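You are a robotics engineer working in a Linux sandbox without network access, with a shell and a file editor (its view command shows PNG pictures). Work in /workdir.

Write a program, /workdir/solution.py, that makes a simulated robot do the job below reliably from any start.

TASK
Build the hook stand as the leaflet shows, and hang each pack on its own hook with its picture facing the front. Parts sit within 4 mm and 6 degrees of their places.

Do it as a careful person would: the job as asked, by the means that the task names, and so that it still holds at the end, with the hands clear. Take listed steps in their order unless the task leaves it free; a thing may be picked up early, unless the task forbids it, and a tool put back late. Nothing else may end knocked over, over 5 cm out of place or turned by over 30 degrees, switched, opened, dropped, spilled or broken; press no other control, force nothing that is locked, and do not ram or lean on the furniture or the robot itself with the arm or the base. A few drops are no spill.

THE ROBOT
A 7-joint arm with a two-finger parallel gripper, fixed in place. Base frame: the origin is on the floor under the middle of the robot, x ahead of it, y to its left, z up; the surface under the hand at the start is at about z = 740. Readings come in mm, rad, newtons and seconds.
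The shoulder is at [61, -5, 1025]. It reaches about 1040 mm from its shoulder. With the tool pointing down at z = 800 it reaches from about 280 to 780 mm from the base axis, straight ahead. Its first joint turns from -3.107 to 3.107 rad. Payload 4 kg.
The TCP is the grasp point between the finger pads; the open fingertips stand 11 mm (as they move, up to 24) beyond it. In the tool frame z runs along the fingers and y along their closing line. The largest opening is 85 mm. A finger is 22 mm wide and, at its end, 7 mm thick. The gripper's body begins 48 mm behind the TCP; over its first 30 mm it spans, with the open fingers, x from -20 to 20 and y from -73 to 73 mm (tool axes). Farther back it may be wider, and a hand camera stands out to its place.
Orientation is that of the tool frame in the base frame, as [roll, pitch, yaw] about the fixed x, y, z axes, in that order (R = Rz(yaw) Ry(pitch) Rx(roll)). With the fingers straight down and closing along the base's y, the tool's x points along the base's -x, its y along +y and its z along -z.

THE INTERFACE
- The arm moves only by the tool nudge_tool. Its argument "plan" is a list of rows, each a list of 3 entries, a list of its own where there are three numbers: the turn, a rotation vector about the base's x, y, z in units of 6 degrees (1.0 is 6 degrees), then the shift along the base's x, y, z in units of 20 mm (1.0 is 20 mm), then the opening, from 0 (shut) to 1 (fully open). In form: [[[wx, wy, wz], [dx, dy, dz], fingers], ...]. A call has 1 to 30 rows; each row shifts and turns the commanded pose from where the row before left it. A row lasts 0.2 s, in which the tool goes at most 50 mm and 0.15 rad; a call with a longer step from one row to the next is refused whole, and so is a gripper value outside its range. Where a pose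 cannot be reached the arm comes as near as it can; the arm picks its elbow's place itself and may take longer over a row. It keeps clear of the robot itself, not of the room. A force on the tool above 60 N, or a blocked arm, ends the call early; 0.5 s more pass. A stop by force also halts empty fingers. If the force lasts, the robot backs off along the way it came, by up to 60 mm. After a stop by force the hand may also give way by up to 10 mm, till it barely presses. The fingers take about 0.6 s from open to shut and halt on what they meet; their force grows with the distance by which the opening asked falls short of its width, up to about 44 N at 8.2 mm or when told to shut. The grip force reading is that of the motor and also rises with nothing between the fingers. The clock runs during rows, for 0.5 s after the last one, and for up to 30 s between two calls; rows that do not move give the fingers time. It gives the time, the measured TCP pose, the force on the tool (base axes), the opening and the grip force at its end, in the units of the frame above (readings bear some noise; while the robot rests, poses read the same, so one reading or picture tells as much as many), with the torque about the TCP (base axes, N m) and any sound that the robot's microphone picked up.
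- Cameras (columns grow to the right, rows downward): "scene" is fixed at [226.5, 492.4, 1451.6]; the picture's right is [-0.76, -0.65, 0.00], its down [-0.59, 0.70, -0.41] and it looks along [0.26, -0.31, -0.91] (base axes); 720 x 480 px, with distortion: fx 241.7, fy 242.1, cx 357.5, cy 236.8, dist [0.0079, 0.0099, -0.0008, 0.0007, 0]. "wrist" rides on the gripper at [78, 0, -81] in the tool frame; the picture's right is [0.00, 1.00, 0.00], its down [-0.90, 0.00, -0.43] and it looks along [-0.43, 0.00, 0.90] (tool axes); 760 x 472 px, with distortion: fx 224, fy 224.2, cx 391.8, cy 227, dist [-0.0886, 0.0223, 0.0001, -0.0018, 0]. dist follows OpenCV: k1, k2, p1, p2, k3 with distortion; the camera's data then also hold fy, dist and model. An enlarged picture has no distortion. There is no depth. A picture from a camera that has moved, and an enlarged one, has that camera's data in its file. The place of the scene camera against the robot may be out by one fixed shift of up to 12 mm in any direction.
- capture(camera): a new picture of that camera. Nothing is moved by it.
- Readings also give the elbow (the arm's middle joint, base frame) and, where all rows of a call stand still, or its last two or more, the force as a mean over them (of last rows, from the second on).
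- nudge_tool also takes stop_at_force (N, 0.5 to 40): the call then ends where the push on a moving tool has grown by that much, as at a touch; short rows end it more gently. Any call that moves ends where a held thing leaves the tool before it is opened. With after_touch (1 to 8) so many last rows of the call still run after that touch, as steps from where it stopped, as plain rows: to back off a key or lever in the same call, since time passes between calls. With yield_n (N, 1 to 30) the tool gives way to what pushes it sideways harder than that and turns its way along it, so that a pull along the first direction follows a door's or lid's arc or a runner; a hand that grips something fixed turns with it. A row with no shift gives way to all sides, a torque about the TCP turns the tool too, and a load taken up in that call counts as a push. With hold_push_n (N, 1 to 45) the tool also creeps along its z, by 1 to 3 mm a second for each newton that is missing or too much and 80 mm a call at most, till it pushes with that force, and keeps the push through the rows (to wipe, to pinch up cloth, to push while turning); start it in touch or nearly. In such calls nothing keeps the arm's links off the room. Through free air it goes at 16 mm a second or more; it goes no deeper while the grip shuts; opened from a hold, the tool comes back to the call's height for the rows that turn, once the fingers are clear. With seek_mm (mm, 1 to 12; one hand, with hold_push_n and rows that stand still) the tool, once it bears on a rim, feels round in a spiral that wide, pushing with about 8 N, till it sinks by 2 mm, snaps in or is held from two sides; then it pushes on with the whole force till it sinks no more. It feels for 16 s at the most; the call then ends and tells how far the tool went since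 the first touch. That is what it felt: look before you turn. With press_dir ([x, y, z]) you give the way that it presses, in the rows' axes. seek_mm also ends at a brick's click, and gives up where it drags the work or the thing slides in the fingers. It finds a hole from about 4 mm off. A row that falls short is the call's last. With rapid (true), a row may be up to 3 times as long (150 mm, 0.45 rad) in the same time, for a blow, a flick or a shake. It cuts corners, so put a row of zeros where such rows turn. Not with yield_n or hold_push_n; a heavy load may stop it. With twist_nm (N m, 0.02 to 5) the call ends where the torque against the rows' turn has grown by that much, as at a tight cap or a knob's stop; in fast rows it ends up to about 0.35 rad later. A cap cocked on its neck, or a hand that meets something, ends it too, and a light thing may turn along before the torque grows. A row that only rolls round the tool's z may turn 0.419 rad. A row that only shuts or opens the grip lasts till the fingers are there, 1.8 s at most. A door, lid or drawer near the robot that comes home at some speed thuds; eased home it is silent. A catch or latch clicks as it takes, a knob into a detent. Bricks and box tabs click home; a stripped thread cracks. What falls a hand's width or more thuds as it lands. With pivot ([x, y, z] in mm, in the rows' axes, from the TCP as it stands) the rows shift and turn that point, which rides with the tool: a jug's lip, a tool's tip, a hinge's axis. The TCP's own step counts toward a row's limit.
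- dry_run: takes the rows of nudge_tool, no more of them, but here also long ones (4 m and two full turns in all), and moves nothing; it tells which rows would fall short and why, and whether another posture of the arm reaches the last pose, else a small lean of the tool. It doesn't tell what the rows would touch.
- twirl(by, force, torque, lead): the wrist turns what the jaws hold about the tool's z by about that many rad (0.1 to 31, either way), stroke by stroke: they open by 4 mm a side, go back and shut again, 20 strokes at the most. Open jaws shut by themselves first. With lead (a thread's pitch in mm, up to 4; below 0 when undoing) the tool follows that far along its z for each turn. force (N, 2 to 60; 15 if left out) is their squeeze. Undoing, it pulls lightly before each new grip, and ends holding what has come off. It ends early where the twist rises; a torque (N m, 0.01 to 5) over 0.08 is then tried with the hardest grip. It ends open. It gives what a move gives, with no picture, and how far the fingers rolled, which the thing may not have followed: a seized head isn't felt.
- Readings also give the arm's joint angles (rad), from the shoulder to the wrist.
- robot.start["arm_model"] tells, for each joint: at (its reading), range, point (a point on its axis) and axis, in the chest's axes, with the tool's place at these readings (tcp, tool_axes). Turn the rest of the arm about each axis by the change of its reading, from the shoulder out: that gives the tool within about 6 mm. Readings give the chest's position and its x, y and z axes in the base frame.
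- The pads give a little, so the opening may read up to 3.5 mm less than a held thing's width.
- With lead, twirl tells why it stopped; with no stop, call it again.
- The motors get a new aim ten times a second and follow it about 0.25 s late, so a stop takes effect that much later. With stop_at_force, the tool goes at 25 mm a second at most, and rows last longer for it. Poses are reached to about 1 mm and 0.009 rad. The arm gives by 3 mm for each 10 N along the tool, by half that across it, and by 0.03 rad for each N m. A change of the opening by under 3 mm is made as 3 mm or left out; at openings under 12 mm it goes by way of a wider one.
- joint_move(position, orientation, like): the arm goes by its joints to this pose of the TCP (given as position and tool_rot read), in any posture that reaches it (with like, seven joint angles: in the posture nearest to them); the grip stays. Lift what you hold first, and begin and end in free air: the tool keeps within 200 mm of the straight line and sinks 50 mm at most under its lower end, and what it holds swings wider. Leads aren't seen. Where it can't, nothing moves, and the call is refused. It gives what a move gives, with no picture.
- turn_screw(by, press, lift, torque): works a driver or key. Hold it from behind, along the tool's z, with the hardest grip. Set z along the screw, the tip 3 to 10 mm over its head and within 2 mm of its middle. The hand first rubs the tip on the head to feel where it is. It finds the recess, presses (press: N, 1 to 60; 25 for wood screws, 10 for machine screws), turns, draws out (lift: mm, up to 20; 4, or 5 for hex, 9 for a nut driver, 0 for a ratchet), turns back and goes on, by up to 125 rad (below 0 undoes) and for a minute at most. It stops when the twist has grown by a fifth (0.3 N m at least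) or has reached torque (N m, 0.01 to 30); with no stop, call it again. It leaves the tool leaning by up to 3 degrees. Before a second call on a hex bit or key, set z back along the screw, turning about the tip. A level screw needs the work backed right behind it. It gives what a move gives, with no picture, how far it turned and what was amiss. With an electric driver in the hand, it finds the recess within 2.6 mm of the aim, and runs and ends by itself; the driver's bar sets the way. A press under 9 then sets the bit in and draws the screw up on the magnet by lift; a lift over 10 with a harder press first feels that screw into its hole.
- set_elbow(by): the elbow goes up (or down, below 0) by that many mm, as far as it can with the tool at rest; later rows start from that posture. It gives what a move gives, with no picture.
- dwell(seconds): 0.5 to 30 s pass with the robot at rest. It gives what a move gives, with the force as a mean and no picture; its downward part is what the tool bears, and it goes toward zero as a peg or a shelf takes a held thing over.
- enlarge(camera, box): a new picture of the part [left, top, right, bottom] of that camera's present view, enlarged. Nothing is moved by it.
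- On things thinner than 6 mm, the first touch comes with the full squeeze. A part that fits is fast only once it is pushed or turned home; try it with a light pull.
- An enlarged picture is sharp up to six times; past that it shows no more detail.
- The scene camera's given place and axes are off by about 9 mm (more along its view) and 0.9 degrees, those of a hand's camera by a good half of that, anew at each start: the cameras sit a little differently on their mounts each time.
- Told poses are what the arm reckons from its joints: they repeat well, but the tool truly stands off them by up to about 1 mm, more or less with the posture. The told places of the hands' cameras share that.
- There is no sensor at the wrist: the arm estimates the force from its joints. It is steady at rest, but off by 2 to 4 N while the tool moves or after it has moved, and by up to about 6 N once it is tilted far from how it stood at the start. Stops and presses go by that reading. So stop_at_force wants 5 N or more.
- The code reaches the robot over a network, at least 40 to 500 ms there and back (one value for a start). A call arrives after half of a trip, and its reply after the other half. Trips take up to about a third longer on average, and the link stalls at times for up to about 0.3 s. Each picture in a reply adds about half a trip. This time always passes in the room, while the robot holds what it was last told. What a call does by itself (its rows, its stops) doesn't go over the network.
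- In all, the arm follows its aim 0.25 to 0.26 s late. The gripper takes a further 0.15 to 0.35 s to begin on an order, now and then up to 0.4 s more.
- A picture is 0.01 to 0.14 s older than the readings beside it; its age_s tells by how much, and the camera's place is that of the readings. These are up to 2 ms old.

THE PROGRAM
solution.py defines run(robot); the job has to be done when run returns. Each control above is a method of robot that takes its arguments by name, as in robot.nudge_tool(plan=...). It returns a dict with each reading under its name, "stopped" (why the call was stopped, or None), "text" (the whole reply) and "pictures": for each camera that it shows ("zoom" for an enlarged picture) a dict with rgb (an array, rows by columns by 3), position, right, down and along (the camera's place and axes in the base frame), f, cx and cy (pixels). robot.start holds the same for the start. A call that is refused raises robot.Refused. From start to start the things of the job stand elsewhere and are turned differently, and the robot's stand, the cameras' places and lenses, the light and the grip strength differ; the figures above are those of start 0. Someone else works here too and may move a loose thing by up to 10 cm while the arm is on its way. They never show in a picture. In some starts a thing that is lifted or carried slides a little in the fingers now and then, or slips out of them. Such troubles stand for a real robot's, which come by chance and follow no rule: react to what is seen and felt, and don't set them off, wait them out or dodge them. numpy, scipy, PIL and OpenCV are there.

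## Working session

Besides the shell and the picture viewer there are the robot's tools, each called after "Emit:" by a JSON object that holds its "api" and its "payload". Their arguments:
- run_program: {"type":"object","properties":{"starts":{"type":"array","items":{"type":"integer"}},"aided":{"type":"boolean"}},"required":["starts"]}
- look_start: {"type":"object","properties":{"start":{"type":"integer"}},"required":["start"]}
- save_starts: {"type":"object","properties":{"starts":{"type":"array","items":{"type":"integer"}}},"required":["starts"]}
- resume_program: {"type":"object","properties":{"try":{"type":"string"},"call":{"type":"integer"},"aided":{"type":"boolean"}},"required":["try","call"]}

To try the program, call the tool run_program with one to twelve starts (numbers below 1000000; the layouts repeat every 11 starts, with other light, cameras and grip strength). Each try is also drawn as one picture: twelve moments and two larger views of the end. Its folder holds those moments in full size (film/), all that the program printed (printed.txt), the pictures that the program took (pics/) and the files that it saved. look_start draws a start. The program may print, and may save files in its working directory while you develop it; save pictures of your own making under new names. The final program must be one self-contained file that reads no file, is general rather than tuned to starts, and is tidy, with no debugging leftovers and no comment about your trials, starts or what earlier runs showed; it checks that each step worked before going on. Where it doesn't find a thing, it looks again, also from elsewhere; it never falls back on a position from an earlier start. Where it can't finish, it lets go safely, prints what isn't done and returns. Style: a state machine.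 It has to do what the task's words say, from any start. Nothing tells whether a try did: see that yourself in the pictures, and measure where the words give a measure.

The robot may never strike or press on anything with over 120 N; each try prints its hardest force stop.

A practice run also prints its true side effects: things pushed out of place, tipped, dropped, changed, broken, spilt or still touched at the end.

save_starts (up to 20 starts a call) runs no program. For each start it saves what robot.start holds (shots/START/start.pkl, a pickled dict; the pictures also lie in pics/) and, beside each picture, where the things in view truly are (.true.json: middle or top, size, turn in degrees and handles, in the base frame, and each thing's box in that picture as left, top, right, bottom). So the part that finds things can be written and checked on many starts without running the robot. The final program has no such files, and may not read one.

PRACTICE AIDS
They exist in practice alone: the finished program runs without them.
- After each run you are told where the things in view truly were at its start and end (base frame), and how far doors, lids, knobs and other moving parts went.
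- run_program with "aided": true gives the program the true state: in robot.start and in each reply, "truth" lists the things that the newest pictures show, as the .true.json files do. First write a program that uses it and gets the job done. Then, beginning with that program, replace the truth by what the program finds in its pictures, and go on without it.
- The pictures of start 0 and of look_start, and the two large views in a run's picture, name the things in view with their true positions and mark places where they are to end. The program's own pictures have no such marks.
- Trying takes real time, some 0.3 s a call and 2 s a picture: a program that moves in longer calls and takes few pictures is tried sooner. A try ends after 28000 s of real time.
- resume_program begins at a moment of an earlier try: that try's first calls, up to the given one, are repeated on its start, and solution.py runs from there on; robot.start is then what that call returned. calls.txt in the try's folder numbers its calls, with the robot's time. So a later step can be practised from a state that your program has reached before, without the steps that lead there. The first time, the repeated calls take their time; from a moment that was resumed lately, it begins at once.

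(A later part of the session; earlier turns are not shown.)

```bash
cd /workdir; wc -l src/*.py dev/*.py; ls runs; cat src/a_poses.py src/b_shapes.py
```

```text
   112 src/a_poses.py
   166 src/b_shapes.py
   110 src/c_arm.py
   334 src/d_vision.py
   256 src/e_parts.py
   215 src/f_planner.py
   393 src/g_job.py
    75 dev/base.py
    14 dev/col.py
    36 dev/e1.py
    24 dev/e2.py
    37 dev/e3.py
    37 dev/e4.py
    25 dev/e5.py
    23 dev/e6.py
    34 dev/g1.py
    50 dev/g2.py
    79 dev/geo.py
    17 dev/lib.py
    13 dev/sheet.py
    18 dev/t1.py
    24 dev/t2.py
    11 dev/t3.py
    18 dev/t4.py
    19 dev/t5.py
    23 dev/t6.py
    26 dev/t7.py
    12 dev/t8.py
    65 dev/wrap.py
  2266 total
002_start7
003_start7
004_start7
005_start0
007_start1
008_start0
008_start1
008_start10
008_start2
008_start24
008_start3
008_start4
008_start5
008_start6
008_start7
008_start8
008_start9
009_start0
009_start6
010_start0
"""Builds the hook stand from its parts and hangs the three packs on it.

The hand camera is calibrated on the stand's foot.  Every part is then measured by
fitting its outline to pictures: where it lies, how it sits in the fingers, and where
it has come to rest.  Lengths are in mm and poses are 4x4 matrices in the base frame.
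"""
import collections
import enum
import functools
import itertools
import math

import cv2
import numpy as np
from scipy.optimize import least_squares
from scipy.spatial.transform import Rotation

TABLE_Z = 740.0
FULL_OPENING = 85.0
X_AXIS, Y_AXIS, Z_AXIS = np.eye(3)


class Trouble(Exception):
    """A step did not go as planned."""


class Moved(Trouble):
    """A thing is no longer where it was seen."""


class Dropped(Trouble):
    """The part is no longer between the fingers."""


# ----------------------------------------------------------------------------- poses

def shift(x=0.0, y=0.0, z=0.0):
    pose = np.eye(4)
    pose[:3, 3] = x, y, z
    return pose


def twist(step):
    """The pose made of the shift step[:3] and the rotation vector step[3:] (rad)."""
    pose = shift(*step[:3])
    pose[:3, :3] = cv2.Rodrigues(np.array(step[3:], float))[0]
    return pose


def turn(axis, degrees):
    return twist([0, 0, 0, *(math.radians(degrees) * np.asarray(axis))])


def inverse(pose):
    back = np.eye(4)
    back[:3, :3] = pose[:3, :3].T
    back[:3, 3] = -pose[:3, :3].T @ pose[:3, 3]
    return back


def carry(pose, points):
    return np.asarray(points, float) @ pose[:3, :3].T + pose[:3, 3]


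def heading(pose):
    """Direction of a pose's x axis seen from above, in degrees."""
    return math.degrees(math.atan2(pose[1, 0], pose[0, 0]))


def laid_flat(pose):
    return shift(*pose[:2, 3], TABLE_Z) @ turn(Z_AXIS, heading(pose))


def rotation_between(a, b):
    """The rotation vector, in the outer frame, that turns pose a into pose b."""
    return Rotation.from_matrix(b[:3, :3] @ a[:3, :3].T).as_rotvec()


def gap(a, b):
    """Distance (mm) and angle (degrees) between two poses."""
    cosine = (np.sum(a[:3, :3] * b[:3, :3]) - 1) / 2
    return np.linalg.norm(a[:3, 3] - b[:3, 3]), math.degrees(math.acos(np.clip(cosine, -1, 1)))


def blend(a, b, share):
    pose = twist([0, 0, 0, *(share * rotation_between(a, b))]) @ a
    pose[:3, 3] = a[:3, 3] + share * (b[:3, 3] - a[:3, 3])
    return pose


def subdivide(poses, step, angle):
    """The poses after the first, with more put in so that no step is too long."""
    dense = []
    for a, b in zip(poses, poses[1:]):
        distance, turned = gap(a, b)
        count = max(1, math.ceil(max(distance / step, turned / angle)))
        dense += [blend(a, b, (i + 1) / count) for i in range(count)]
    return dense


def unit(vectors):
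    return vectors / np.maximum(np.linalg.norm(vectors, axis=-1, keepdims=True), 1e-9)


def grid(*axes):
    return np.array(list(itertools.product(*axes)), float)


def span(reach, step):
    count = int(round(reach / step))
    return np.arange(-count, count + 1) * step



# ---------------------------------------------------------------------------- shapes

def box_distance(points, boxes):
    """Distance from each point to the nearest box; below zero inside a box."""
    beyond = np.maximum(boxes[:, :, 0] - points[:, None], points[:, None] - boxes[:, :, 1])
    outside = np.sqrt((np.maximum(beyond, 0) ** 2).sum(2))
    return (outside + np.minimum(beyond.max(2), 0)).min(1)


def ring(x0, x1, y0, y1, z):
    return [(x0, y0, z), (x1, y0, z), (x1, y1, z), (x0, y1, z), (x0, y0, z)]


def both_sides(boxes, axis):
    """The boxes and their mirror images across this axis."""
    boxes = np.array(boxes, float).reshape(-1, 3, 2)
    mirrored = boxes.copy()
    mirrored[:, axis] = -boxes[:, axis, ::-1]
    return np.vstack([boxes, mirrored]).reshape(-1, 6).tolist()


class Shape:
    """Boxes (x0, x1, y0, y1, z0, z1), lines and round wires, sampled along their edges."""

    def __init__(self, boxes, lines=(), wires=(), creases=True, spacing=2.0):
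        self.boxes = np.array(boxes, float).reshape(-1, 3, 2)
        self.spacing = spacing
        rows = [self._creases()] if creases else []
        for paths, radii in ((lines, [0.0]), (wires, [-WIRE_RADIUS, WIRE_RADIUS])):
            rows += [self._samples(a, b, radius) for path in paths for radius in radii
                     for a, b in zip(path, path[1:])]
        rows = np.vstack(rows)
        self.points, self.tangents, self.radii = rows[:, :3], rows[:, 3:6], rows[:, 6]
        self.corners = grid(*zip(self.points.min(0), self.points.max(0)))
        self.middle = self.corners.mean(0)
        self.radius = np.linalg.norm(self.corners[0] - self.middle)

    def _samples(self, a, b, radius=0.0):
        a, b = np.array(a, float), np.array(b, float)
        count = max(1, round(np.linalg.norm(b - a) / self.spacing))
        points = a + np.outer((np.arange(count) + 0.5) / count, b - a)
        return np.hstack([points, np.tile([*unit(b - a), radius], (count, 1))])

    def _creases(self):
        """Samples of those box edges that are edges of the whole solid."""
        rows = []
        for box in self.boxes:
            for a, b in itertools.combinations(grid(*box), 2):
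                if np.count_nonzero(a - b) == 1:
                    samples = self._samples(a, b)
                    quarters = grid(*[[0] if along else [-0.1, 0.1] for along in a - b])
                    filled = sum(box_distance(samples[:, :3] + quarter, self.boxes) < 0
                                 for quarter in quarters)
                    rows.append(samples[filled % 2 == 1])
        return np.vstack(rows)


class Body:
    """A shape at a pose."""

    def __init__(self, shape, pose):
        self.shape, self.pose = shape, pose

    @property
    def middle(self):
        return carry(self.pose, self.shape.middle)

    @property
    def corners(self):
        return carry(self.pose, self.shape.corners)

    @property
    def lowest(self):
        return (self.shape.points @ self.pose[2, :3]).min() + self.pose[2, 3]

    @property
    def highest(self):
        return (self.shape.points @ self.pose[2, :3]).max() + self.pose[2, 3]

    def blocks(self, eye, points):
        """Which of the points this body hides; the camera's own housing hides nothing."""
        back = inverse(self.pose)
        near = 40 / np.linalg.norm(points - eye, axis=1, keepdims=True)
        eye = carry(back, eye)
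        slope = 1 / (carry(back, points) - eye + 1e-9)[:, None]
        low = (self.shape.boxes[:, :, 0] + 0.2 - eye) * slope
        high = (self.shape.boxes[:, :, 1] - 0.2 - eye) * slope
        enter, leave = np.minimum(low, high).max(2), np.maximum(low, high).min(2)
        return ((enter < leave) & (leave > near) & (enter < 1)).any(1)

    def clearance(self, other, enough=30.0):
        """The gap to another body, told up to `enough`."""
        least = enough
        for a, b in ((self, other), (other, self)):
            relative = inverse(b.pose) @ a.pose
            bounds = b.shape.corners[[0, -1]].T[None]
            if box_distance(carry(relative, [a.shape.middle]), bounds) > a.shape.radius + least:
                break
            points = carry(relative, a.shape.points)
            points = points[box_distance(points, bounds) < least]
            if len(points):
                least = min(least, box_distance(points, b.shape.boxes).min())
        return least


def fingertip(opening):
    """How far the fingertips stand beyond the TCP."""
    return math.sqrt(57.5 ** 2 - (opening / 2 - 5.5) ** 2) - 33


@functools.lru_cache(maxsize=None)
def hand_shape(opening):
    half, tip = opening / 2, fingertip(opening)
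    finger = [(-11, 11, half, half + 7.5, tip - 37.5, tip),
              (-9, 9, half + 7, half + 13, tip - 38, tip - 17),
              (-13.5, 13.5, half + 2, half + 19, tip - 46, tip - 36),
              (-13.5, 13.5, half + 19, half + 25, tip - 46, tip - 41),
              (-13.5, 13.5, half + 2, half + 31, tip - 57, tip - 45.5)]
    for share in np.linspace(0, 1, 5):
        y, z = 13.2 + share * (half - 5.5), -77.5 + share * (tip + 33)
        finger.append((-19.5, 19.5, y - 5.5, y + 5.5, z - 6, z + 6))
        y, z = 62 + share * (half - 37), -87 + share * (tip + 34)
        finger.append((-13.5, 13.5, y - 7, y + 7, z - 8, z + 6))
    body = [(-37.5, 37.5, -37.5, 37.5, -150, -63), (-47, 47, -47, 47, -350, -150),
            (-62, -37, -18, 18, -135, -95), (40, 85, -46, 46, -175, -140),
            (37, 68, -13, 13, -125, -95), (68, 101, -13, 13, -110, -75)]
    return Shape(both_sides(finger, 1) + body, spacing=5.0)


def hand_at(tool, opening):
    return Body(hand_shape(round(opening)), tool)


def post_shape():
    levels = [ring(-r, r, -r, r, z) for r, z in ((5, -75), (7.5, -71), (7.5, 71), (5, 75))]
    return Shape([(-7.5, 7.5, -7.5, 7.5, -71, 71), (-5, 5, -5, 5, -75, 75)],
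                 lines=levels + list(zip(*levels))[:4], creases=False)


def leaflet_shape():
    """A leaning sheet whose lower edge lies along x, with steps of boxes under it."""
    steps = [(-210, 210, 0.53 * z + 1, 193, z - 12, z) for z in range(12, 265, 12)]
    sheet = [(-210, 0, 0), (210, 0, 0), (210, 140, 264), (-210, 140, 264), (-210, 0, 0)]
    return Shape(steps, lines=[sheet], creases=False, spacing=5.0)


# The front of every part faces its own -y.
WIRE_RADIUS = 1.5
FOOT = Shape([(-130, 130, -55, 55, 0, 10)] + both_sides(
    [(103, 127, 23, 27, 10, 42), (103, 127, 43, 47, 10, 42),
     (103, 107, 27, 43, 10, 42), (123, 127, 27, 43, 10, 42)], 0),
    lines=[ring(-100.8, 100.8, -50.5, -21.8, 10.2)])
POST = post_shape()
BAR = Shape([(-103, 103, -4.25, 4.25, 1, 21)] + both_sides(
    [(103, 127, -12, 12, 0, 25), (16, 56, -4.25, 4.25, 21, 25),
     (88, 103, -4.25, 4.25, 21, 25)], 0))
HOOK = Shape([(-13, 13, -7, 7, -3, 0), (-13, 13, -7, -4.5, -32, -3), (-13, 13, 4.5, 7, -23, -3)],
             wires=[[(-8, -7, -26), (-8, -59, -26), (-8, -65, -23.5), (-6, -67, -22.5),
                     (6, -67, -22.5), (8, -65, -23.5), (8, -59, -26), (8, -7, -26)]])
PACK = Shape([(-23, 23, -11, 11, 0, 75), (-23, 23, -1, 1, 75, 84), (-23, 23, -1, 1, 94, 104)]
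             + both_sides([(14, 23, -1, 1, 84, 94)], 0))
BLOCK = Shape([(-132.5, 132.5, -32.5, 32.5, 0, 8.5), (-132.5, -41.5, -32.5, 32.5, 8.5, 31),
               (-37, 127, 13.5, 21.5, 8.5, 45)])
LEAFLET = leaflet_shape()
```

```bash
cd /workdir; cat src/g_job.py
```

```text
# --------------------------------------------------------------------- state machine

State = enum.Enum("State", "FIND_FOOT CALIBRATE SURVEY CHOOSE APPROACH GRIP CARRY INSERT "
                           "RELEASE VERIFY REVIEW PARK DONE")
ON_BENCH = (8, 8, 0, 0, 0, 5)
IN_HAND = (8, 1.2, 8, 0.7, 8, 0.7)
CLEAR_SIGHTING = 0.5
TRIES_PER_PART = 6
TROUBLES_IN_ALL = 30


def overview(direction, radius=440):
    return around(direction, radius, 1270) @ turn(Y_AXIS, -10) @ HALF_TURN @ POINT_DOWN


class Job:
    """Each state is a method that does one step, checks it and names the next state."""

    def __init__(self, robot):
        self.robot = robot
        self.arm = Arm(robot)
        self.camera = Camera(robot, self.arm)
        self.bench = Bench()
        self.planner = Planner(self.bench)
        self.view = None  # the latest map of the bench
        self.part = self.plan = None  # what is being worked on, and how
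        self.load = None  # the held part, in the tool's frame
        self.troubles = 0

    def run(self):
        state = State.FIND_FOOT
        while state is not State.DONE:
            try:
                state = getattr(self, state.name.lower())()
            except (Trouble, self.robot.Refused) as trouble:
                print(f"{state.name}: {trouble}")
                state = self.recover(state, trouble)
        undone = [part.name for part in self.bench.parts if part.holder is not self.bench.foot]
        print("Not in place: " + ", ".join(undone) if undone else "The stand is complete.")

    def recover(self, state, trouble):
        self.troubles += 1
        if state is State.PARK:
            return State.DONE
        if self.troubles > TROUBLES_IN_ALL:
            return State.PARK
        if state in (State.FIND_FOOT, State.CALIBRATE):
            return State.FIND_FOOT if self.troubles < 4 else State.PARK
        if self.part and not isinstance(trouble, Moved):
            self.part.tries += 1
        if isinstance(trouble, Dropped):
            self.load, self.part.pose, self.part.holder = None, None, None
        return State.SURVEY

    # Moving.

    def obstacles(self):
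        return self.bench.bodies(self.part) if self.load else self.bench.bodies()

    def go(self, poses, **options):
        """Moves the tool and makes sure that a held part came along."""
        arrived = self.arm.move(poses, **options) if len(poses) else True
        if self.load:
            self.part.pose = self.arm.pose @ self.load.pose
            if not self.gripping():
                raise Dropped(f"the {self.part.name} left the fingers")
        return arrived

    def gripping(self):
        grasp = self.plan.grasp
        return max(grasp.width - 5, grasp.ask + 0.6) < self.arm.width < grasp.width + 3

    def travel(self, target, watch=False):
        """Goes up, across and down; with `watch` it looks at the bench before going down."""
        paths = route(self.arm.aim, target, Cargo(self.arm.opening, self.load), self.obstacles())
        if not paths:
            raise Trouble("no free way")
        up, across, down = paths
        if not self.go(up[1:] + across[1:]):
            raise Trouble("stopped on the way")
        if watch:
            self.watch()
        if not self.go(down[1:], settle=3):
            raise Trouble("stopped on the way down")

    # Looking.

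    def measure(self, thing, frame, freedom, picture):
        return locate(thing, frame, freedom, [picture], self.bench.bodies(thing))

    def measure_at_rest(self, thing, picture):
        if thing.holder:
            return self.measure(thing, thing.pose @ thing.kind.pivot, thing.kind.play, picture)
        return self.measure(thing, shift(*thing.middle), ON_BENCH, picture)

    def measure_load(self):
        """Measures how the part sits in the fingers; returns how far it has slid."""
        part = self.part
        picture = self.camera.close_up(part.corners)
        for widen in (1, 3):
            freedom = np.array(IN_HAND) * [widen, 1, widen, 1, widen, 1]
            frame = self.arm.pose @ shift(z=fingertip(self.plan.grasp.width) - 12)
            found = self.measure(part, frame, freedom, picture)
            if found.rating > CLEAR_SIGHTING:
                slid = np.linalg.norm(found.corners - part.corners, axis=1).max()
                part.pose, self.load.pose = found.pose, inverse(self.arm.pose) @ found.pose
                return slid
        raise Trouble(f"cannot make out the {part.name} in the fingers")

    def measure_support(self):
        """Measures the stand by the thing that the held part is to go onto."""
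        support = self.bench.support(self.part.kind, self.plan.slot)
        picture = self.camera.close_up(support.corners)
        if support.kind is HOOK_KIND:
            found = self.measure_at_rest(support, picture)
        else:
            found = self.measure(support, shift(*support.middle), (6, 6, 0, 0, 0, 2), picture)
        if found.rating < CLEAR_SIGHTING:
            raise Moved(f"the {support.name} is not where it was")
        if support.kind is HOOK_KIND:
            support.pose = found.pose
        else:
            foot = self.bench.foot
            self.bench.move(foot, found.pose @ inverse(support.pose) @ foot.pose)

    def watch(self):
        """Makes sure that the things in view still stand where they did."""
        picture = self.camera.wide()
        for thing in self.obstacles():
            if thing in self.bench.leaflets or thing.holder:
                continue
            outline = Outline(picture, thing, self.bench.bodies(thing))
            if outline.weights.sum() > 2.5 * thing.shape.radius and picture.inside(
                    picture.project(thing.middle)):
                found = self.measure_at_rest(thing, picture)
                if found.rating < 0.42:
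                    raise Moved(f"the {thing.name} is not where it was")
                if gap(found.pose, thing.pose)[0] > 4:
                    self.bench.move(thing, found.pose)

    def close_ups(self, thing, count=3):
        """Yields pictures of the thing, each from another side."""
        self.arm.opening = self.arm.opening if self.load else FULL_OPENING
        taken = []
        for tool in viewpoints(thing, self.camera.place, self.arm.aim, self.obstacles()):
            if all(gap(tool, other)[1] > 30 for other in taken):
                self.travel(tool)
                yield self.camera.close_up(thing.corners, 25)
                taken.append(tool)
                if len(taken) == count:
                    return

    def read_facing(self, pack, picture):
        """Turns the pack's pose so that its picture is at the front; True if it was not."""
        share = front_share(pack, [picture], self.bench.bodies(pack), self.bench.white)
        if share is None or 0.3 < share < 0.7:
            return False
        pack.facing_known = True
        if share < 0.5:
            pack.pose = pack.pose @ HALF_TURN
        return share < 0.5

    def inspect_pack(self, pack):
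        for picture in self.close_ups(pack):
            found = self.measure_at_rest(pack, picture)
            if found.rating < CLEAR_SIGHTING:
                raise Moved(f"the {pack.name} is not where it was")
            pack.pose = found.pose
            self.read_facing(pack, picture)
            if pack.facing_known:
                return
        raise Trouble(f"cannot tell which way the {pack.name} faces")

    # States.

    def find_foot(self):
        foot, start = self.bench.foot, bearing(self.arm.pose[:3, 3])
        self.arm.opening = FULL_OPENING
        self.go([within_reach(shift(z=max(0, 1130 - self.arm.aim[2, 3])) @ self.arm.aim, False)])
        self.arm.unwind(overview(start))
        foot.pose = None
        for offset in (0, 35, 70, 105, -35, -70, -105):
            self.travel(overview(float(np.clip(start + offset, -150, 150))))
            picture = self.camera.wide()
            self.bench.white = white_of([picture])
            found = search(foot, TopView([picture], self.bench.white), [], uncalibrated=True)
            if found:
                foot.pose = laid_flat(found.pose)
                return State.CALIBRATE
        raise Trouble("the foot is nowhere to be seen")

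    def calibrate(self):
        """Looks at the foot from several sides to learn how the camera sits on the hand."""
        foot, pictures, seen = self.bench.foot, [], []
        direction, radius = bearing(foot.middle), radius_of(foot.middle)
        for roll, lean, z in ((180, 0, 1160), (90, 12, 1045), (50, 25, 1045), (180, 0, 1045),
                              (270, 12, 1045), (305, 25, 1045)):
            tool = around(direction, min(radius - 60 - 4 * lean, 590), z)
            self.travel(within_reach(tool @ turn(Y_AXIS, -lean) @ turn(Z_AXIS, -roll) @ POINT_DOWN,
                                     False))
            picture = self.camera.close_up(foot.corners, 22)
            found = locate(foot, shift(*foot.middle), (28, 28, 18, 1.5, 1.5, 3), [picture], [])
            if found.rating > 0.7:
                pictures.append(picture)
                seen.append(found)
        if len(seen) < 4:
            raise Trouble("the foot was not seen often enough")
        correction, foot.pose, misfit = solve_mount(pictures, seen)
        if misfit > 4:
            raise Trouble("the views of the foot disagree")
        self.camera.mount = self.camera.mount @ correction
        return State.SURVEY

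    def survey(self):
        """Finds every thing on the bench, looking from further places while one is missing."""
        bench, pictures = self.bench, []
        self.arm.opening = self.arm.opening if self.load else FULL_OPENING
        middle = bearing(bench.foot.middle)
        things = [thing for thing in (bench.foot, bench.block, *bench.parts)
                  if thing.holder is None and not (self.load and thing is self.part)]
        guesses = {thing: thing.pose for thing in things}
        for places in ([(26, 440), (0, 440), (-28, 440)], [(-14, 350), (14, 350), (48, 440)],
                       [(15, 520), (-15, 520), (-50, 440)]):
            for offset, radius in places:
                self.travel(within_reach(overview(middle + offset, radius), False))
                pictures.append(self.camera.wide())
            bench.white = white_of(pictures)
            self.view = TopView(pictures, bench.white)
            things = [thing for thing in things if not self.find(thing)]
            if not bench.leaflets:
                bench.leaflets = search_leaflets(self.view, bench.bodies())
            if not things:
                break
        for thing in things:
            if thing is bench.foot:
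                raise Trouble("the foot is not to be seen")
            thing.pose = None
        return State.CHOOSE

    def find(self, thing):
        """Finds a thing in the latest map; True if it is there."""
        bench = self.bench
        if thing.holder:
            return True
        if thing.pose is not None:
            found = locate(thing, shift(*thing.middle), ON_BENCH, self.view.pictures,
                           bench.bodies(thing))
            if found.rating > 0.62:
                if gap(found.pose, thing.pose)[0] > 4:
                    bench.move(thing, found.pose)
                return True
        others = [body for body in bench.bodies(thing) if getattr(body, "holder", None) is not thing]
        found = search(thing, self.view, others)
        if not found:
            return False
        if thing is bench.block and thing.pose is None:
            for part, seat in zip(bench.posts + bench.hooks, BLOCK_HOLES + BLOCK_RAIL):
                part.pose, part.holder = found.pose @ seat, thing
            thing.pose = found.pose
        bench.move(thing, found.pose)
        thing.facing_known = thing.kind is not PACK_KIND
        return True

    def choose(self):
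        """Takes the next part in the leaflet's order and plans its move."""
        bench, planner = self.bench, self.planner
        if self.load:
            return self.replan()
        for step in bench.steps:
            parts = [part for part in step if part.holder is not bench.foot and part.pose is not None
                     and part.tries < TRIES_PER_PART and bench.free_slots(part)]
            parts.sort(key=lambda part: (part.tries, radius_of(part.middle)))
            for self.part in parts:
                if not self.part.facing_known:
                    self.inspect_pack(self.part)
                self.plan = planner.choose(self.part, planner.goals(self.part))
                if self.plan:
                    return State.APPROACH
            for self.part in parts:
                self.plan = planner.stopover(self.part, self.view)
                if self.plan:
                    return State.APPROACH
        self.part = None
        return State.REVIEW

    def replan(self):
        """Plans anew for the part as it now sits in the fingers."""
        held = self.plan.grasp._replace(pose=inverse(self.load.pose))
        plan = None
        if self.part.tries < TRIES_PER_PART:
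            plan = self.planner.choose(self.part, self.planner.goals(self.part), held)
        plan = plan or self.planner.stopover(self.part, self.view, held)
        if not plan:
            raise Trouble(f"nowhere to put the {self.part.name}")
        self.plan = plan
        return State.CARRY

    def approach(self):
        part, grasp = self.part, self.plan.grasp
        self.arm.opening = self.plan.take
        self.travel(part.pose @ grasp.pose @ shift(z=-BACK_OFF), watch=True)
        picture = self.camera.close_up(part.corners, 20)
        found = self.measure_at_rest(part, picture)
        if found.rating < CLEAR_SIGHTING:
            raise Trouble(f"the {part.name} is not where it was")
        part.pose = found.pose
        if part.kind is PACK_KIND and self.read_facing(part, picture):
            return State.CHOOSE
        if finger_room(part, self.bench.way_out(part), grasp, self.bench.bodies(part))[1] < 0.5:
            return State.CHOOSE
        return State.GRIP

    def grip(self):
        part, grasp = self.part, self.plan.grasp
        way = [pose @ grasp.pose for pose in self.bench.way_out(part)]
        before = way[-1] @ shift(z=-BACK_OFF)
        self.go([before, way[-1] @ shift(z=-45)], step=15, settle=0)
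        if self.go([way[-1]], step=8, guard=12):
            self.arm.set_opening(grasp.ask)
            if self.gripping():
                self.load, part.holder = Body(part.shape, inverse(grasp.pose)), None
                if not self.go(way[-2::-1], step=8, guard=25):
                    raise Trouble(f"the {part.name} does not come free")
                return State.CARRY
            self.arm.set_opening(self.plan.take)
        self.go([before], step=15)
        raise Trouble(f"could not take hold of the {part.name}")

    def way_in(self):
        plan = self.plan
        return self.planner.way_in(self.part, plan.slot, plan.spot, plan.twin)

    def carry(self):
        self.travel(self.way_in()[0] @ inverse(self.load.pose), watch=True)
        return State.INSERT

    def insert(self):
        """Measures part and place, leads the part in gently and checks that it is home."""
        part, plan = self.part, self.plan
        self.measure_load()
        if plan.slot is not None:
            self.measure_support()
        way = self.way_in()
        tools = [pose @ inverse(self.load.pose) for pose in way]
        press = shift(z=-part.kind.press if plan.slot is not None else -1)
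        self.go([tools[0]], step=10)
        path = [tool for tool in tools[1:-1] for _ in range(3)] + [press @ tools[-1]]
        self.go(path, step=6, guard=14, settle=3)
        self.measure_load()
        if np.abs(part.corners - carry(way[-1], part.shape.corners))[:, 2].max() < 5 and gap(part.pose, way[-1])[0] < 4:
            return State.RELEASE
        here = self.arm.pose[:3, 3]
        detours = [gap(a, self.arm.pose)[0] + gap(b, self.arm.pose)[0] - gap(a, b)[0]
                   for a, b in zip(tools, tools[1:])]
        self.go([tool for tool in tools[np.argmin(detours)::-1] for _ in range(2)], step=6)
        part.tries += 1
        if part.tries >= TRIES_PER_PART:
            raise Trouble(f"the {part.name} does not go in")
        print(f"INSERT: the {part.name} did not go home")
        return State.INSERT

    def release(self):
        part, plan = self.part, self.plan
        self.arm.set_opening(plan.leave)
        self.load = None
        part.pose = self.way_in()[-1] @ inverse(plan.twin)
        if plan.slot is not None:
            part.slot, part.holder = plan.slot, self.bench.foot
        self.go([self.arm.aim @ shift(z=-20), self.arm.aim @ shift(z=-BACK_OFF)], step=12, settle=3)
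        return State.VERIFY

    def verify(self):
        part = self.part
        first = self.camera.close_up(part.corners, 20)
        for picture in itertools.chain([first], self.close_ups(part, 2)):
            found = self.measure_at_rest(part, picture)
            if found.rating > CLEAR_SIGHTING:
                part.pose = found.pose
                return State.CHOOSE
        raise Dropped(f"the {part.name} did not stay where it was put")

    def review(self):
        return State.PARK

    def park(self):
        self.travel(overview(bearing(self.arm.pose[:3, 3])))
        return State.DONE


def run(robot):
    Job(robot).run()
```

```bash
cd /workdir; cat src/c_arm.py src/d_vision.py
```

```text
# ------------------------------------------------------------------------------- arm

SHOULDER = np.array([60.0, 0.0, 1025.0])
UPPER_ARM, FOREARM, WRIST_TO_TCP = 420.8, 314.3, 309.5
FULL_STRETCH = 727.0
POINT_DOWN = turn(Y_AXIS, 180)


def bearing(point):
    """Direction of a point from the arm's first axis, in degrees."""
    return math.degrees(math.atan2(point[1] - SHOULDER[1], point[0] - SHOULDER[0]))


def radius_of(point):
    return math.hypot(point[0] - SHOULDER[0], point[1] - SHOULDER[1])


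def around(direction, radius, z):
    """The pose at this bearing and radius from the first axis, x pointing outward."""
    return shift(*SHOULDER[:2]) @ turn(Z_AXIS, direction) @ shift(radius, 0, z)


def posture(tool):
    """Joint angles with the elbow up, and how far the wrist is from the shoulder."""
    wrist = tool[:3, 3] - WRIST_TO_TCP * tool[:3, 2] - SHOULDER
    stretch = np.linalg.norm(wrist)
    cosine = (stretch ** 2 - UPPER_ARM ** 2 - FOREARM ** 2) / (2 * UPPER_ARM * FOREARM)
    q1 = math.atan2(wrist[1], wrist[0])
    q4 = math.acos(np.clip(cosine, -1, 1))
    q2 = math.acos(wrist[2] / stretch) - math.atan2(
        FOREARM * math.sin(q4), UPPER_ARM + FOREARM * math.cos(q4))
    hand = (twist([0, 0, 0, 0, -q2 - q4, 0]) @ twist([0, 0, 0, 0, 0, -q1]) @ tool)[:3, :3]
    q5 = -math.atan2(hand[1, 2], hand[0, 2])
    q6 = math.acos(np.clip(hand[2, 2], -1, 1))
    q7 = math.atan2(hand[2, 1], hand[2, 0])
    return np.array([q1, q2, 0.0, q4, q5, q6, q7]), stretch


def tool_at(q):
    """The inverse of posture."""
    arm = twist([*SHOULDER, 0, 0, q[0]]) @ twist([0, 0, 0, 0, q[1], 0]) @ shift(z=UPPER_ARM)
    arm = arm @ twist([0, 0, 0, 0, q[3], 0]) @ shift(z=FOREARM) @ twist([0, 0, 0, 0, 0, -q[4]])
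    return arm @ twist([0, 0, 0, 0, q[5], 0]) @ twist([0, 0, WRIST_TO_TCP, 0, 0, math.pi - q[6]])


def ease(tool):
    """How far a pose is inside the arm's limits, in mm or in half degrees."""
    q, stretch = posture(tool)
    spare = min(2.45 - q[3], 2.3 - abs(q[4]), q[5] - 0.3, 1.97 - q[5], 2.92 - abs(q[6]))
    return min(FULL_STRETCH - stretch, 2 * math.degrees(spare))


class Arm:
    """Moves the tool through poses and keeps track of the commanded pose."""

    def __init__(self, robot):
        self.robot = robot
        self._read(robot.start)
        self.aim = self.pose.copy()
        self.opening = min(self.width, FULL_OPENING)

    def _read(self, reply):
        self.pose = shift(*reply["position"])
        self.pose[:3, :3] = Rotation.from_euler("xyz", reply["tool_rot"]).as_matrix()
        self.width = reply["grip_width"]
        self.squeeze = reply["finger_force"]
        self.force = np.array(reply["force"])
        self.joints = np.array(reply["joint angles"])

    @property
    def hand(self):
        return hand_at(self.pose, min(self.width, FULL_OPENING))

    def _row(self, a, b):
        return [(rotation_between(a, b) / math.radians(6)).tolist(),
                ((b[:3, 3] - a[:3, 3]) / 20).tolist(), self.opening / FULL_OPENING]

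    def move(self, poses, step=35.0, guard=None, settle=2):
        """Goes through the poses.  Returns False where it was stopped on the way."""
        dense = subdivide([self.aim, *poses], step, min(7.5, step * 0.4))
        dense += [dense[-1]] * settle
        options = {"stop_at_force": guard} if guard else {}
        for first in range(0, len(dense), 30):
            chunk = [self.aim] + dense[first:first + 30]
            reply = self.robot.nudge_tool(
                plan=[self._row(a, b) for a, b in zip(chunk, chunk[1:])], **options)
            self._read(reply)
            self.aim = chunk[-1]
            distance, angle = gap(self.aim, self.pose)
            if reply["stopped"] or distance > 12 or angle > 4:
                self.aim = self.pose.copy()
                return False
        if not guard:
            self.aim = blend(self.aim, self.pose, 1.0 if distance > 2 or angle > 0.8 else 0.25)
        return True

    def set_opening(self, opening):
        self.opening = float(np.clip(opening, 0, FULL_OPENING))
        self._read(self.robot.nudge_tool(plan=[self._row(self.aim, self.aim)] * 2))

    def unwind(self, tool):
        """Goes by the joints to this pose, with the elbow up."""
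        reply = self.robot.joint_move(
            position=tool[:3, 3].tolist(),
            orientation=Rotation.from_matrix(tool[:3, :3]).as_euler("xyz").tolist(),
            like=posture(tool)[0].tolist())
        self._read(reply)
        self.aim = self.pose.copy()



# ---------------------------------------------------------------------------- vision

# Hue (degrees), saturation and brightness (share of white) of each colour.
COLOURS = {
    "yellow": ((48, 75), (0.55, 1), (0.45, 9)),
    "red": ((-18, 10), (0.38, 1), (0.15, 9)),
    "blue": ((198, 238), (0.45, 1), (0.12, 9)),
    "green": ((100, 150), (0.45, 1), (0.12, 9)),
    "purple": ((248, 292), (0.35, 1), (0.12, 9)),
    "pine": ((31, 52), (0.15, 0.65), (0.62, 9)),
    "wood": ((12, 42), (0.18, 0.8), (0.2, 0.8)),
    "pale": ((-30, 330), (0, 0.17), (0.55, 9)),
}
MAP_CELL = 3.0


def sample(image, pixels):
    """Values of the image at a two-dimensional array of pixel positions."""
    return cv2.remap(image, pixels.astype(np.float32), None, cv2.INTER_LINEAR,
                     borderMode=cv2.BORDER_REPLICATE)


def white_of(pictures):
    """The colour that white things have under this light."""
    rgb = np.vstack([picture.rgb[::4, ::4].reshape(-1, 3) for picture in pictures])
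    rgb = rgb[rgb.max(1) < 252]
    return np.median(rgb[rgb.min(1) >= np.percentile(rgb.min(1), 88)], axis=0)


def camera_pose(shot):
    axes = np.transpose([shot["right"], shot["down"], shot["along"]])
    pose = shift(*shot["position"])
    pose[:3, :3] = Rotation.from_matrix(axes).as_matrix()
    return pose


class Picture:
    """An undistorted picture from the hand camera."""

    def __init__(self, shot, hand, mount):
        self.pose = camera_pose(shot) @ mount
        self.rgb, self.hand = shot["rgb"], hand
        self.focal, self.centre = shot["f"], np.array([shot["cx"], shot["cy"]])
        self.size = np.array(self.rgb.shape[1::-1])
        self._tones, self._masks = {}, {}

    @property
    def eye(self):
        return self.pose[:3, 3]

    def project(self, points):
        seen = carry(inverse(self.pose), points)
        return self.centre + self.focal * seen[..., :2] / np.maximum(seen[..., 2:], 1.0)

    def inside(self, pixels, margin=4):
        return ((pixels > margin) & (pixels < self.size - 1 - margin)).all(-1)

    def tone(self, blur):
        if blur not in self._tones:
            self._tones[blur] = cv2.GaussianBlur(np.sqrt(self.rgb + np.float32(4)), (0, 0), blur)
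        return self._tones[blur]

    def mask(self, colour, white):
        if colour not in self._masks:
            self._masks[colour] = self._classify(colour, white)
        return self._masks[colour]

    def _classify(self, colour, white):
        balanced = (self.tone(1) ** 2 - 4) / np.float32(white)
        hsv = cv2.cvtColor(np.maximum(balanced, 0), cv2.COLOR_RGB2HSV)
        hsv[..., 0] = (hsv[..., 0] + 30) % 360 - 30
        low, high = np.transpose(COLOURS["wood"])
        bench = hsv[((hsv >= low) & (hsv <= high)).all(2)]
        low, high = np.transpose(COLOURS[colour])
        if colour == "pine" and len(bench):  # yellower and lighter than the bench
            low[[0, 2]] = np.median(bench[:, 0]) + 3.5, np.median(bench[:, 2]) * 1.08
        return ((hsv >= low) & (hsv <= high)).all(2).astype(np.float32)

    def unhidden(self, points, bodies):
        """Indices of the points that are in the picture with nothing in front."""
        index = np.flatnonzero(self.inside(self.project(points)))
        for body in [*bodies, self.hand]:
            index = index[~body.blocks(self.eye, points[index])]
        return index


class Camera:
    """Takes enlarged pictures with the hand camera."""

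    def __init__(self, robot, arm):
        self.robot, self.arm = robot, arm
        shot = robot.start["pictures"]["wrist"]
        self.told_place = inverse(arm.pose) @ camera_pose(shot)
        self.mount = np.eye(4)
        self.lens = np.array([[shot["f"], 0, shot["cx"]], [0, shot["fy"], shot["cy"]], [0, 0, 1]])
        self.distortion = np.array(shot["dist"], float)
        self.size = np.array(shot["rgb"].shape[1::-1])

    @property
    def place(self):
        """The camera's pose in the tool frame."""
        return self.told_place @ self.mount

    def _enlarge(self, seen, margin):
        seen = np.column_stack([seen[:, :2], np.maximum(seen[:, 2], 20)])
        pixels = cv2.projectPoints(seen, np.zeros(3), np.zeros(3), self.lens, self.distortion)[0]
        pixels = np.clip(pixels[:, 0], 0, self.size)
        size = np.clip(np.ptp(pixels, axis=0) + 2 * margin, self.size / 6, self.size)
        corner = np.clip((pixels.min(0) + pixels.max(0) - size) / 2, 0, self.size - size)
        reply = self.robot.enlarge(camera="wrist", box=[int(v) for v in (*corner, *corner + size)])
        return Picture(reply["pictures"]["zoom"], self.arm.hand, self.mount)

    def close_up(self, points, margin=14):
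        return self._enlarge(carry(inverse(self.arm.pose @ self.place), points), margin)

    def wide(self):
        """A picture of the whole field that the fingers leave free."""
        return self._enlarge(grid([0], [-105, 9], [100]), 0)


class Outline:
    """The edges of a body that a picture should show."""

    def __init__(self, picture, body, others, limit=400):
        shape = body.shape
        points = carry(body.pose, shape.points)
        tangents = shape.tangents @ body.pose[:3, :3].T
        across = unit(np.cross(tangents, points - picture.eye))
        points = points + across * shape.radii[:, None]
        index = picture.unhidden(points, [body, *others])
        stride = max(1, math.ceil(len(index) / limit))
        index = index[::stride]
        self.picture, self.points = picture, points[index]
        self.pixels = picture.project(self.points)
        ahead = picture.project(self.points + 0.1 * tangents[index]) - self.pixels
        self.along = unit(ahead)
        self.normals = self.along @ [[0, 1], [-1, 0]]
        self.depth = carry(inverse(picture.pose), self.points)[:, 2]
        self.grain = self.depth / picture.focal
        # Each sample counts by its length on view, and an edge against the background
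        # counts more than one between two faces.
        beyond = self.points + 60 * unit(self.points - picture.eye)
        backed = np.all([body.blocks(picture.eye, beyond + side * across[index])
                         for side in (-0.8, 0.8)], axis=0)
        length = np.linalg.norm(ahead, axis=1) * 10 * self.grain * shape.spacing * stride
        self.weights = length * np.where(backed & (shape.radii[index] == 0), 0.35, 1.0)

    def _blur(self, millimetres):
        return 2 ** int(np.clip(np.log2(millimetres / np.median(self.grain)), 0, 3))

    def support(self, motions, tolerance):
        """For each motion of the body, the length of outline that then lies on edges."""
        blur = self._blur(tolerance * 0.7)
        tone = self.picture.tone(blur)
        moved = self.points @ motions[:, :3, :3].transpose(0, 2, 1) + motions[:, None, :3, 3]
        pixels = self.picture.project(moved)
        across, along = (np.linalg.norm(sample(tone, pixels + 1.3 * blur * way)
                                        - sample(tone, pixels - 1.3 * blur * way), axis=2)
                         for way in (self.normals, self.along))
        contrast = np.maximum(across - along, 0)
        return (contrast / (contrast + 1.2) * self.picture.inside(pixels)) @ self.weights

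    def offsets(self, reach):
        """How far (mm) the likeliest edge lies from each sample, and how clear it is."""
        blur = self._blur(reach / 3)
        limit = max(2.5 * blur, reach / np.median(self.grain))
        steps = span(limit + 1.5 * blur, blur / 2)
        line = self.pixels[:, None] + steps[:, None] * self.normals[:, None]
        profile = sum(sample(self.picture.tone(blur), line + k * self.along[:, None])
                      for k in (-3, -1, 1, 3)) / 4
        slope = np.linalg.norm(profile[:, 4:] - profile[:, :-4], axis=2)
        before, here, after, steps = slope[:, :-2], slope[:, 1:-1], slope[:, 2:], steps[3:-3]
        merit = ((here > before) & (here >= after)) * np.minimum(here, 1.5)
        merit = merit * np.exp(-1.5 * (steps / limit) ** 2)
        best = np.arange(len(merit)), merit.argmax(1)
        bend = np.minimum(before[best] - 2 * here[best] + after[best], -1e-6)
        offset = steps[best[1]] + np.clip(0.25 * (before[best] - after[best]) / bend, -1, 1) * blur
        return offset * self.grain, np.clip((here[best] - 0.15) / 0.5, 0, 1) * (merit[best] > 0)

    def slopes(self, frame):
        """How the samples move across their edges with a twist of this frame."""
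        camera = self.picture.pose
        skew = -((self.pixels - self.picture.centre) * self.normals).sum(1) / self.picture.focal
        push = np.column_stack([self.normals, skew]) @ camera[:3, :3].T @ frame[:3, :3]
        return np.hstack([push, np.cross(carry(inverse(frame), self.points), push)])


def outlines(body, pictures, others, limit=400):
    found = [Outline(picture, body, others, limit) for picture in pictures]
    return [outline for outline in found if len(outline.points) >= 6]


def agreement(body, pictures, others):
    """The share of the body's outline that lies on edges, and the length on view."""
    hit = total = 0.0
    for picture in pictures:
        eased = Body(body.shape, body.pose)
        if len(pictures) > 1:  # far-apart views disagree by a millimetre or two
            refine(eased, shift(*body.middle), np.array([2, 2, 2, 0, 0, 0.01]), [picture],
                   others, (3, 2))
        for outline in outlines(eased, [picture], others):
            tolerance = 0.35 + np.median(outline.grain)
            offset, clarity = outline.offsets(2 * tolerance)
            hit += outline.weights @ (clarity * (np.abs(offset) < tolerance))
            total += outline.weights.sum()
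    return hit / max(total, 1.0), total


def refine(body, frame, freedom, pictures, others, reaches):
    """Draws the body onto the edges by twists of `frame` about as large as `freedom`."""
    prior, total = 1 / (freedom + 1e-6) ** 2, np.zeros(6)
    for reach in reaches:
        rows = [np.zeros((0, 9))]
        for outline in outlines(body, pictures, others):
            offset, clarity = outline.offsets(reach)
            noise = np.hypot(0.15, 0.5 * outline.grain)
            rows.append(np.column_stack([
                outline.slopes(frame), offset, np.maximum(reach / 3, 2 * noise),
                clarity * outline.weights / (20 * noise ** 2)]))
        rows = np.vstack(rows)
        slopes, (offset, scale, trust), step = rows[:, :6], rows[:, 6:].T, np.zeros(6)
        for softness in (3, 2, 1.5, 1, 1, 1):
            weight = trust / (1 + ((offset - slopes @ step) / (softness * scale)) ** 2) ** 2
            step = np.linalg.solve((slopes.T * weight) @ slopes + np.diag(prior),
                                   (slopes.T * weight) @ offset - prior * total)
        total += step
        body.pose = frame @ twist(step) @ inverse(frame) @ body.pose


def locate(body, frame, freedom, pictures, others):
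    """Searches round the body's pose for its outline.  Returns the body as found, rated.

    `freedom` gives the shifts (mm) along and the turns (degrees) about the axes of `frame`.
    The search runs from coarse to fine and keeps several guesses on the way.
    """
    def motions(twists):
        moves = np.tile(np.eye(4), (len(twists), 1, 1))
        moves[:, :3, :3] = Rotation.from_rotvec(twists[:, 3:]).as_matrix()
        moves[:, :3, 3] = twists[:, :3]
        return frame @ moves @ inverse(frame)

    freedom = np.array([*freedom[:3], *np.radians(freedom[3:])])
    lever = np.linalg.norm(carry(body.pose, body.shape.points) - frame[:3, 3], axis=1).max()
    scales = np.array([1, 1, 1, *[1.5 / lever] * 3])
    step = 0.8
    while np.prod([len(span(f, step * s)) for f, s in zip(freedom, scales)]) > 2500:
        step *= 1.15
    twists = grid(*[span(f, step * s) for f, s in zip(freedom, scales)])
    views = outlines(body, pictures, others, 160)
    while True:
        moves = motions(twists)
        support = sum((view.support(moves, step) for view in views), np.zeros(len(twists)))
        support *= 1 - 0.03 * ((twists / (freedom + 1e-6)) ** 2).sum(1)
        if step <= 1.2:
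            break
        step /= 2
        nearby = grid(*[[-step * s, 0, step * s] if f > step * s else [0]
                        for f, s in zip(freedom, scales)])
        best = twists[np.argsort(-support)[:max(4, 1500 // len(nearby))]]
        twists = np.unique((best[:, None] + nearby).reshape(-1, 6).round(6), axis=0)
    found = Body(body.shape, moves[support.argmax()] @ body.pose)
    refine(found, frame, freedom, pictures, others, (2.0, 1.2, 0.7, 0.5))
    found.rating, found.on_view = agreement(found, pictures, others)
    return found


def solve_mount(pictures, sightings):
    """How the camera sits on its mount, from sightings of one thing that lies flat.

    Returns the correction of the camera's pose, the thing's pose and the worst misfit in mm.
    """
    corners, first = sightings[0].shape.corners, laid_flat(sightings[0].pose)

    def place(x):
        return first @ twist([x[6], x[7], 0, 0, 0, x[8]])

    def misfit(x):
        common = carry(place(x), corners)
        errors = []
        for picture, sighting in zip(pictures, sightings):
            seen = carry(inverse(picture.pose) @ sighting.pose, corners)
            told = carry(inverse(picture.pose @ twist(x[:6])), common)
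            errors.append(told[:, :2] * seen[:, 2:] / told[:, 2:] - seen[:, :2])
        return np.concatenate([np.ravel(errors), x[:3] / 20, x[3:6] * 10])

    solution = least_squares(misfit, np.zeros(9), loss="soft_l1", x_scale="jac")
    return twist(solution.x[:6]), place(solution.x), np.abs(solution.fun[:-6]).max()


class TopView:
    """A map of the bench, made by laying the pictures onto level planes."""

    def __init__(self, pictures, white):
        self.pictures, self.white = pictures, white
        eyes = np.array([picture.eye[:2] for picture in pictures])
        self.origin = eyes.min(0) - 400
        xs, ys = (np.arange(a, b, MAP_CELL) for a, b in zip(self.origin, eyes.max(0) + 400))
        self.cells = np.dstack(np.meshgrid(xs, ys))

    def share(self, colour, z):
        """For each cell at this height, the share of its views that show the colour."""
        points = np.dstack([self.cells, np.full(self.cells.shape[:2], z)])
        hits = views = 0.0
        for picture in self.pictures:
            pixels = picture.project(points)
            seen = picture.inside(pixels, 0)
            hits = hits + seen * sample(picture.mask(colour, self.white), pixels)
            views = views + seen
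        return np.float32(hits / np.maximum(views, 1))

    def look_up(self, layer, points):
        return sample(layer, (points[None, :, :2] - self.origin) / MAP_CELL)[0]

    def patches(self, colour, z, length, width, count):
        """Poses of the best matches for a level rectangle of this colour."""
        share = self.share(colour, z)
        offsets = span(math.hypot(length, width) / 2 + 18, MAP_CELL)
        x, y = np.meshgrid(offsets, offsets)
        angles = np.arange(0, 180, min(15, 600 / length))
        matches = []
        for angle in np.radians(angles):
            beyond = np.maximum(np.abs(x * np.cos(angle) + y * np.sin(angle)) - length / 2,
                                np.abs(y * np.cos(angle) - x * np.sin(angle)) - width / 2)
            core, rim = beyond <= 0, (beyond > 3) & (beyond < 15)
            matches.append(cv2.filter2D(share, -1, np.float32(core / core.sum() - rim / rim.sum())))
        best, turned = np.max(matches, 0), np.argmax(matches, 0)
        poses = []
        while len(poses) < count and best.max() > 0.12:
            cell = np.unravel_index(best.argmax(), best.shape)
            poses.append(shift(*self.cells[cell], z) @ turn(Z_AXIS, angles[turned[cell]]))
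            best[np.linalg.norm(self.cells - self.cells[cell], axis=2) < 0.6 * length] = 0
        return poses
```

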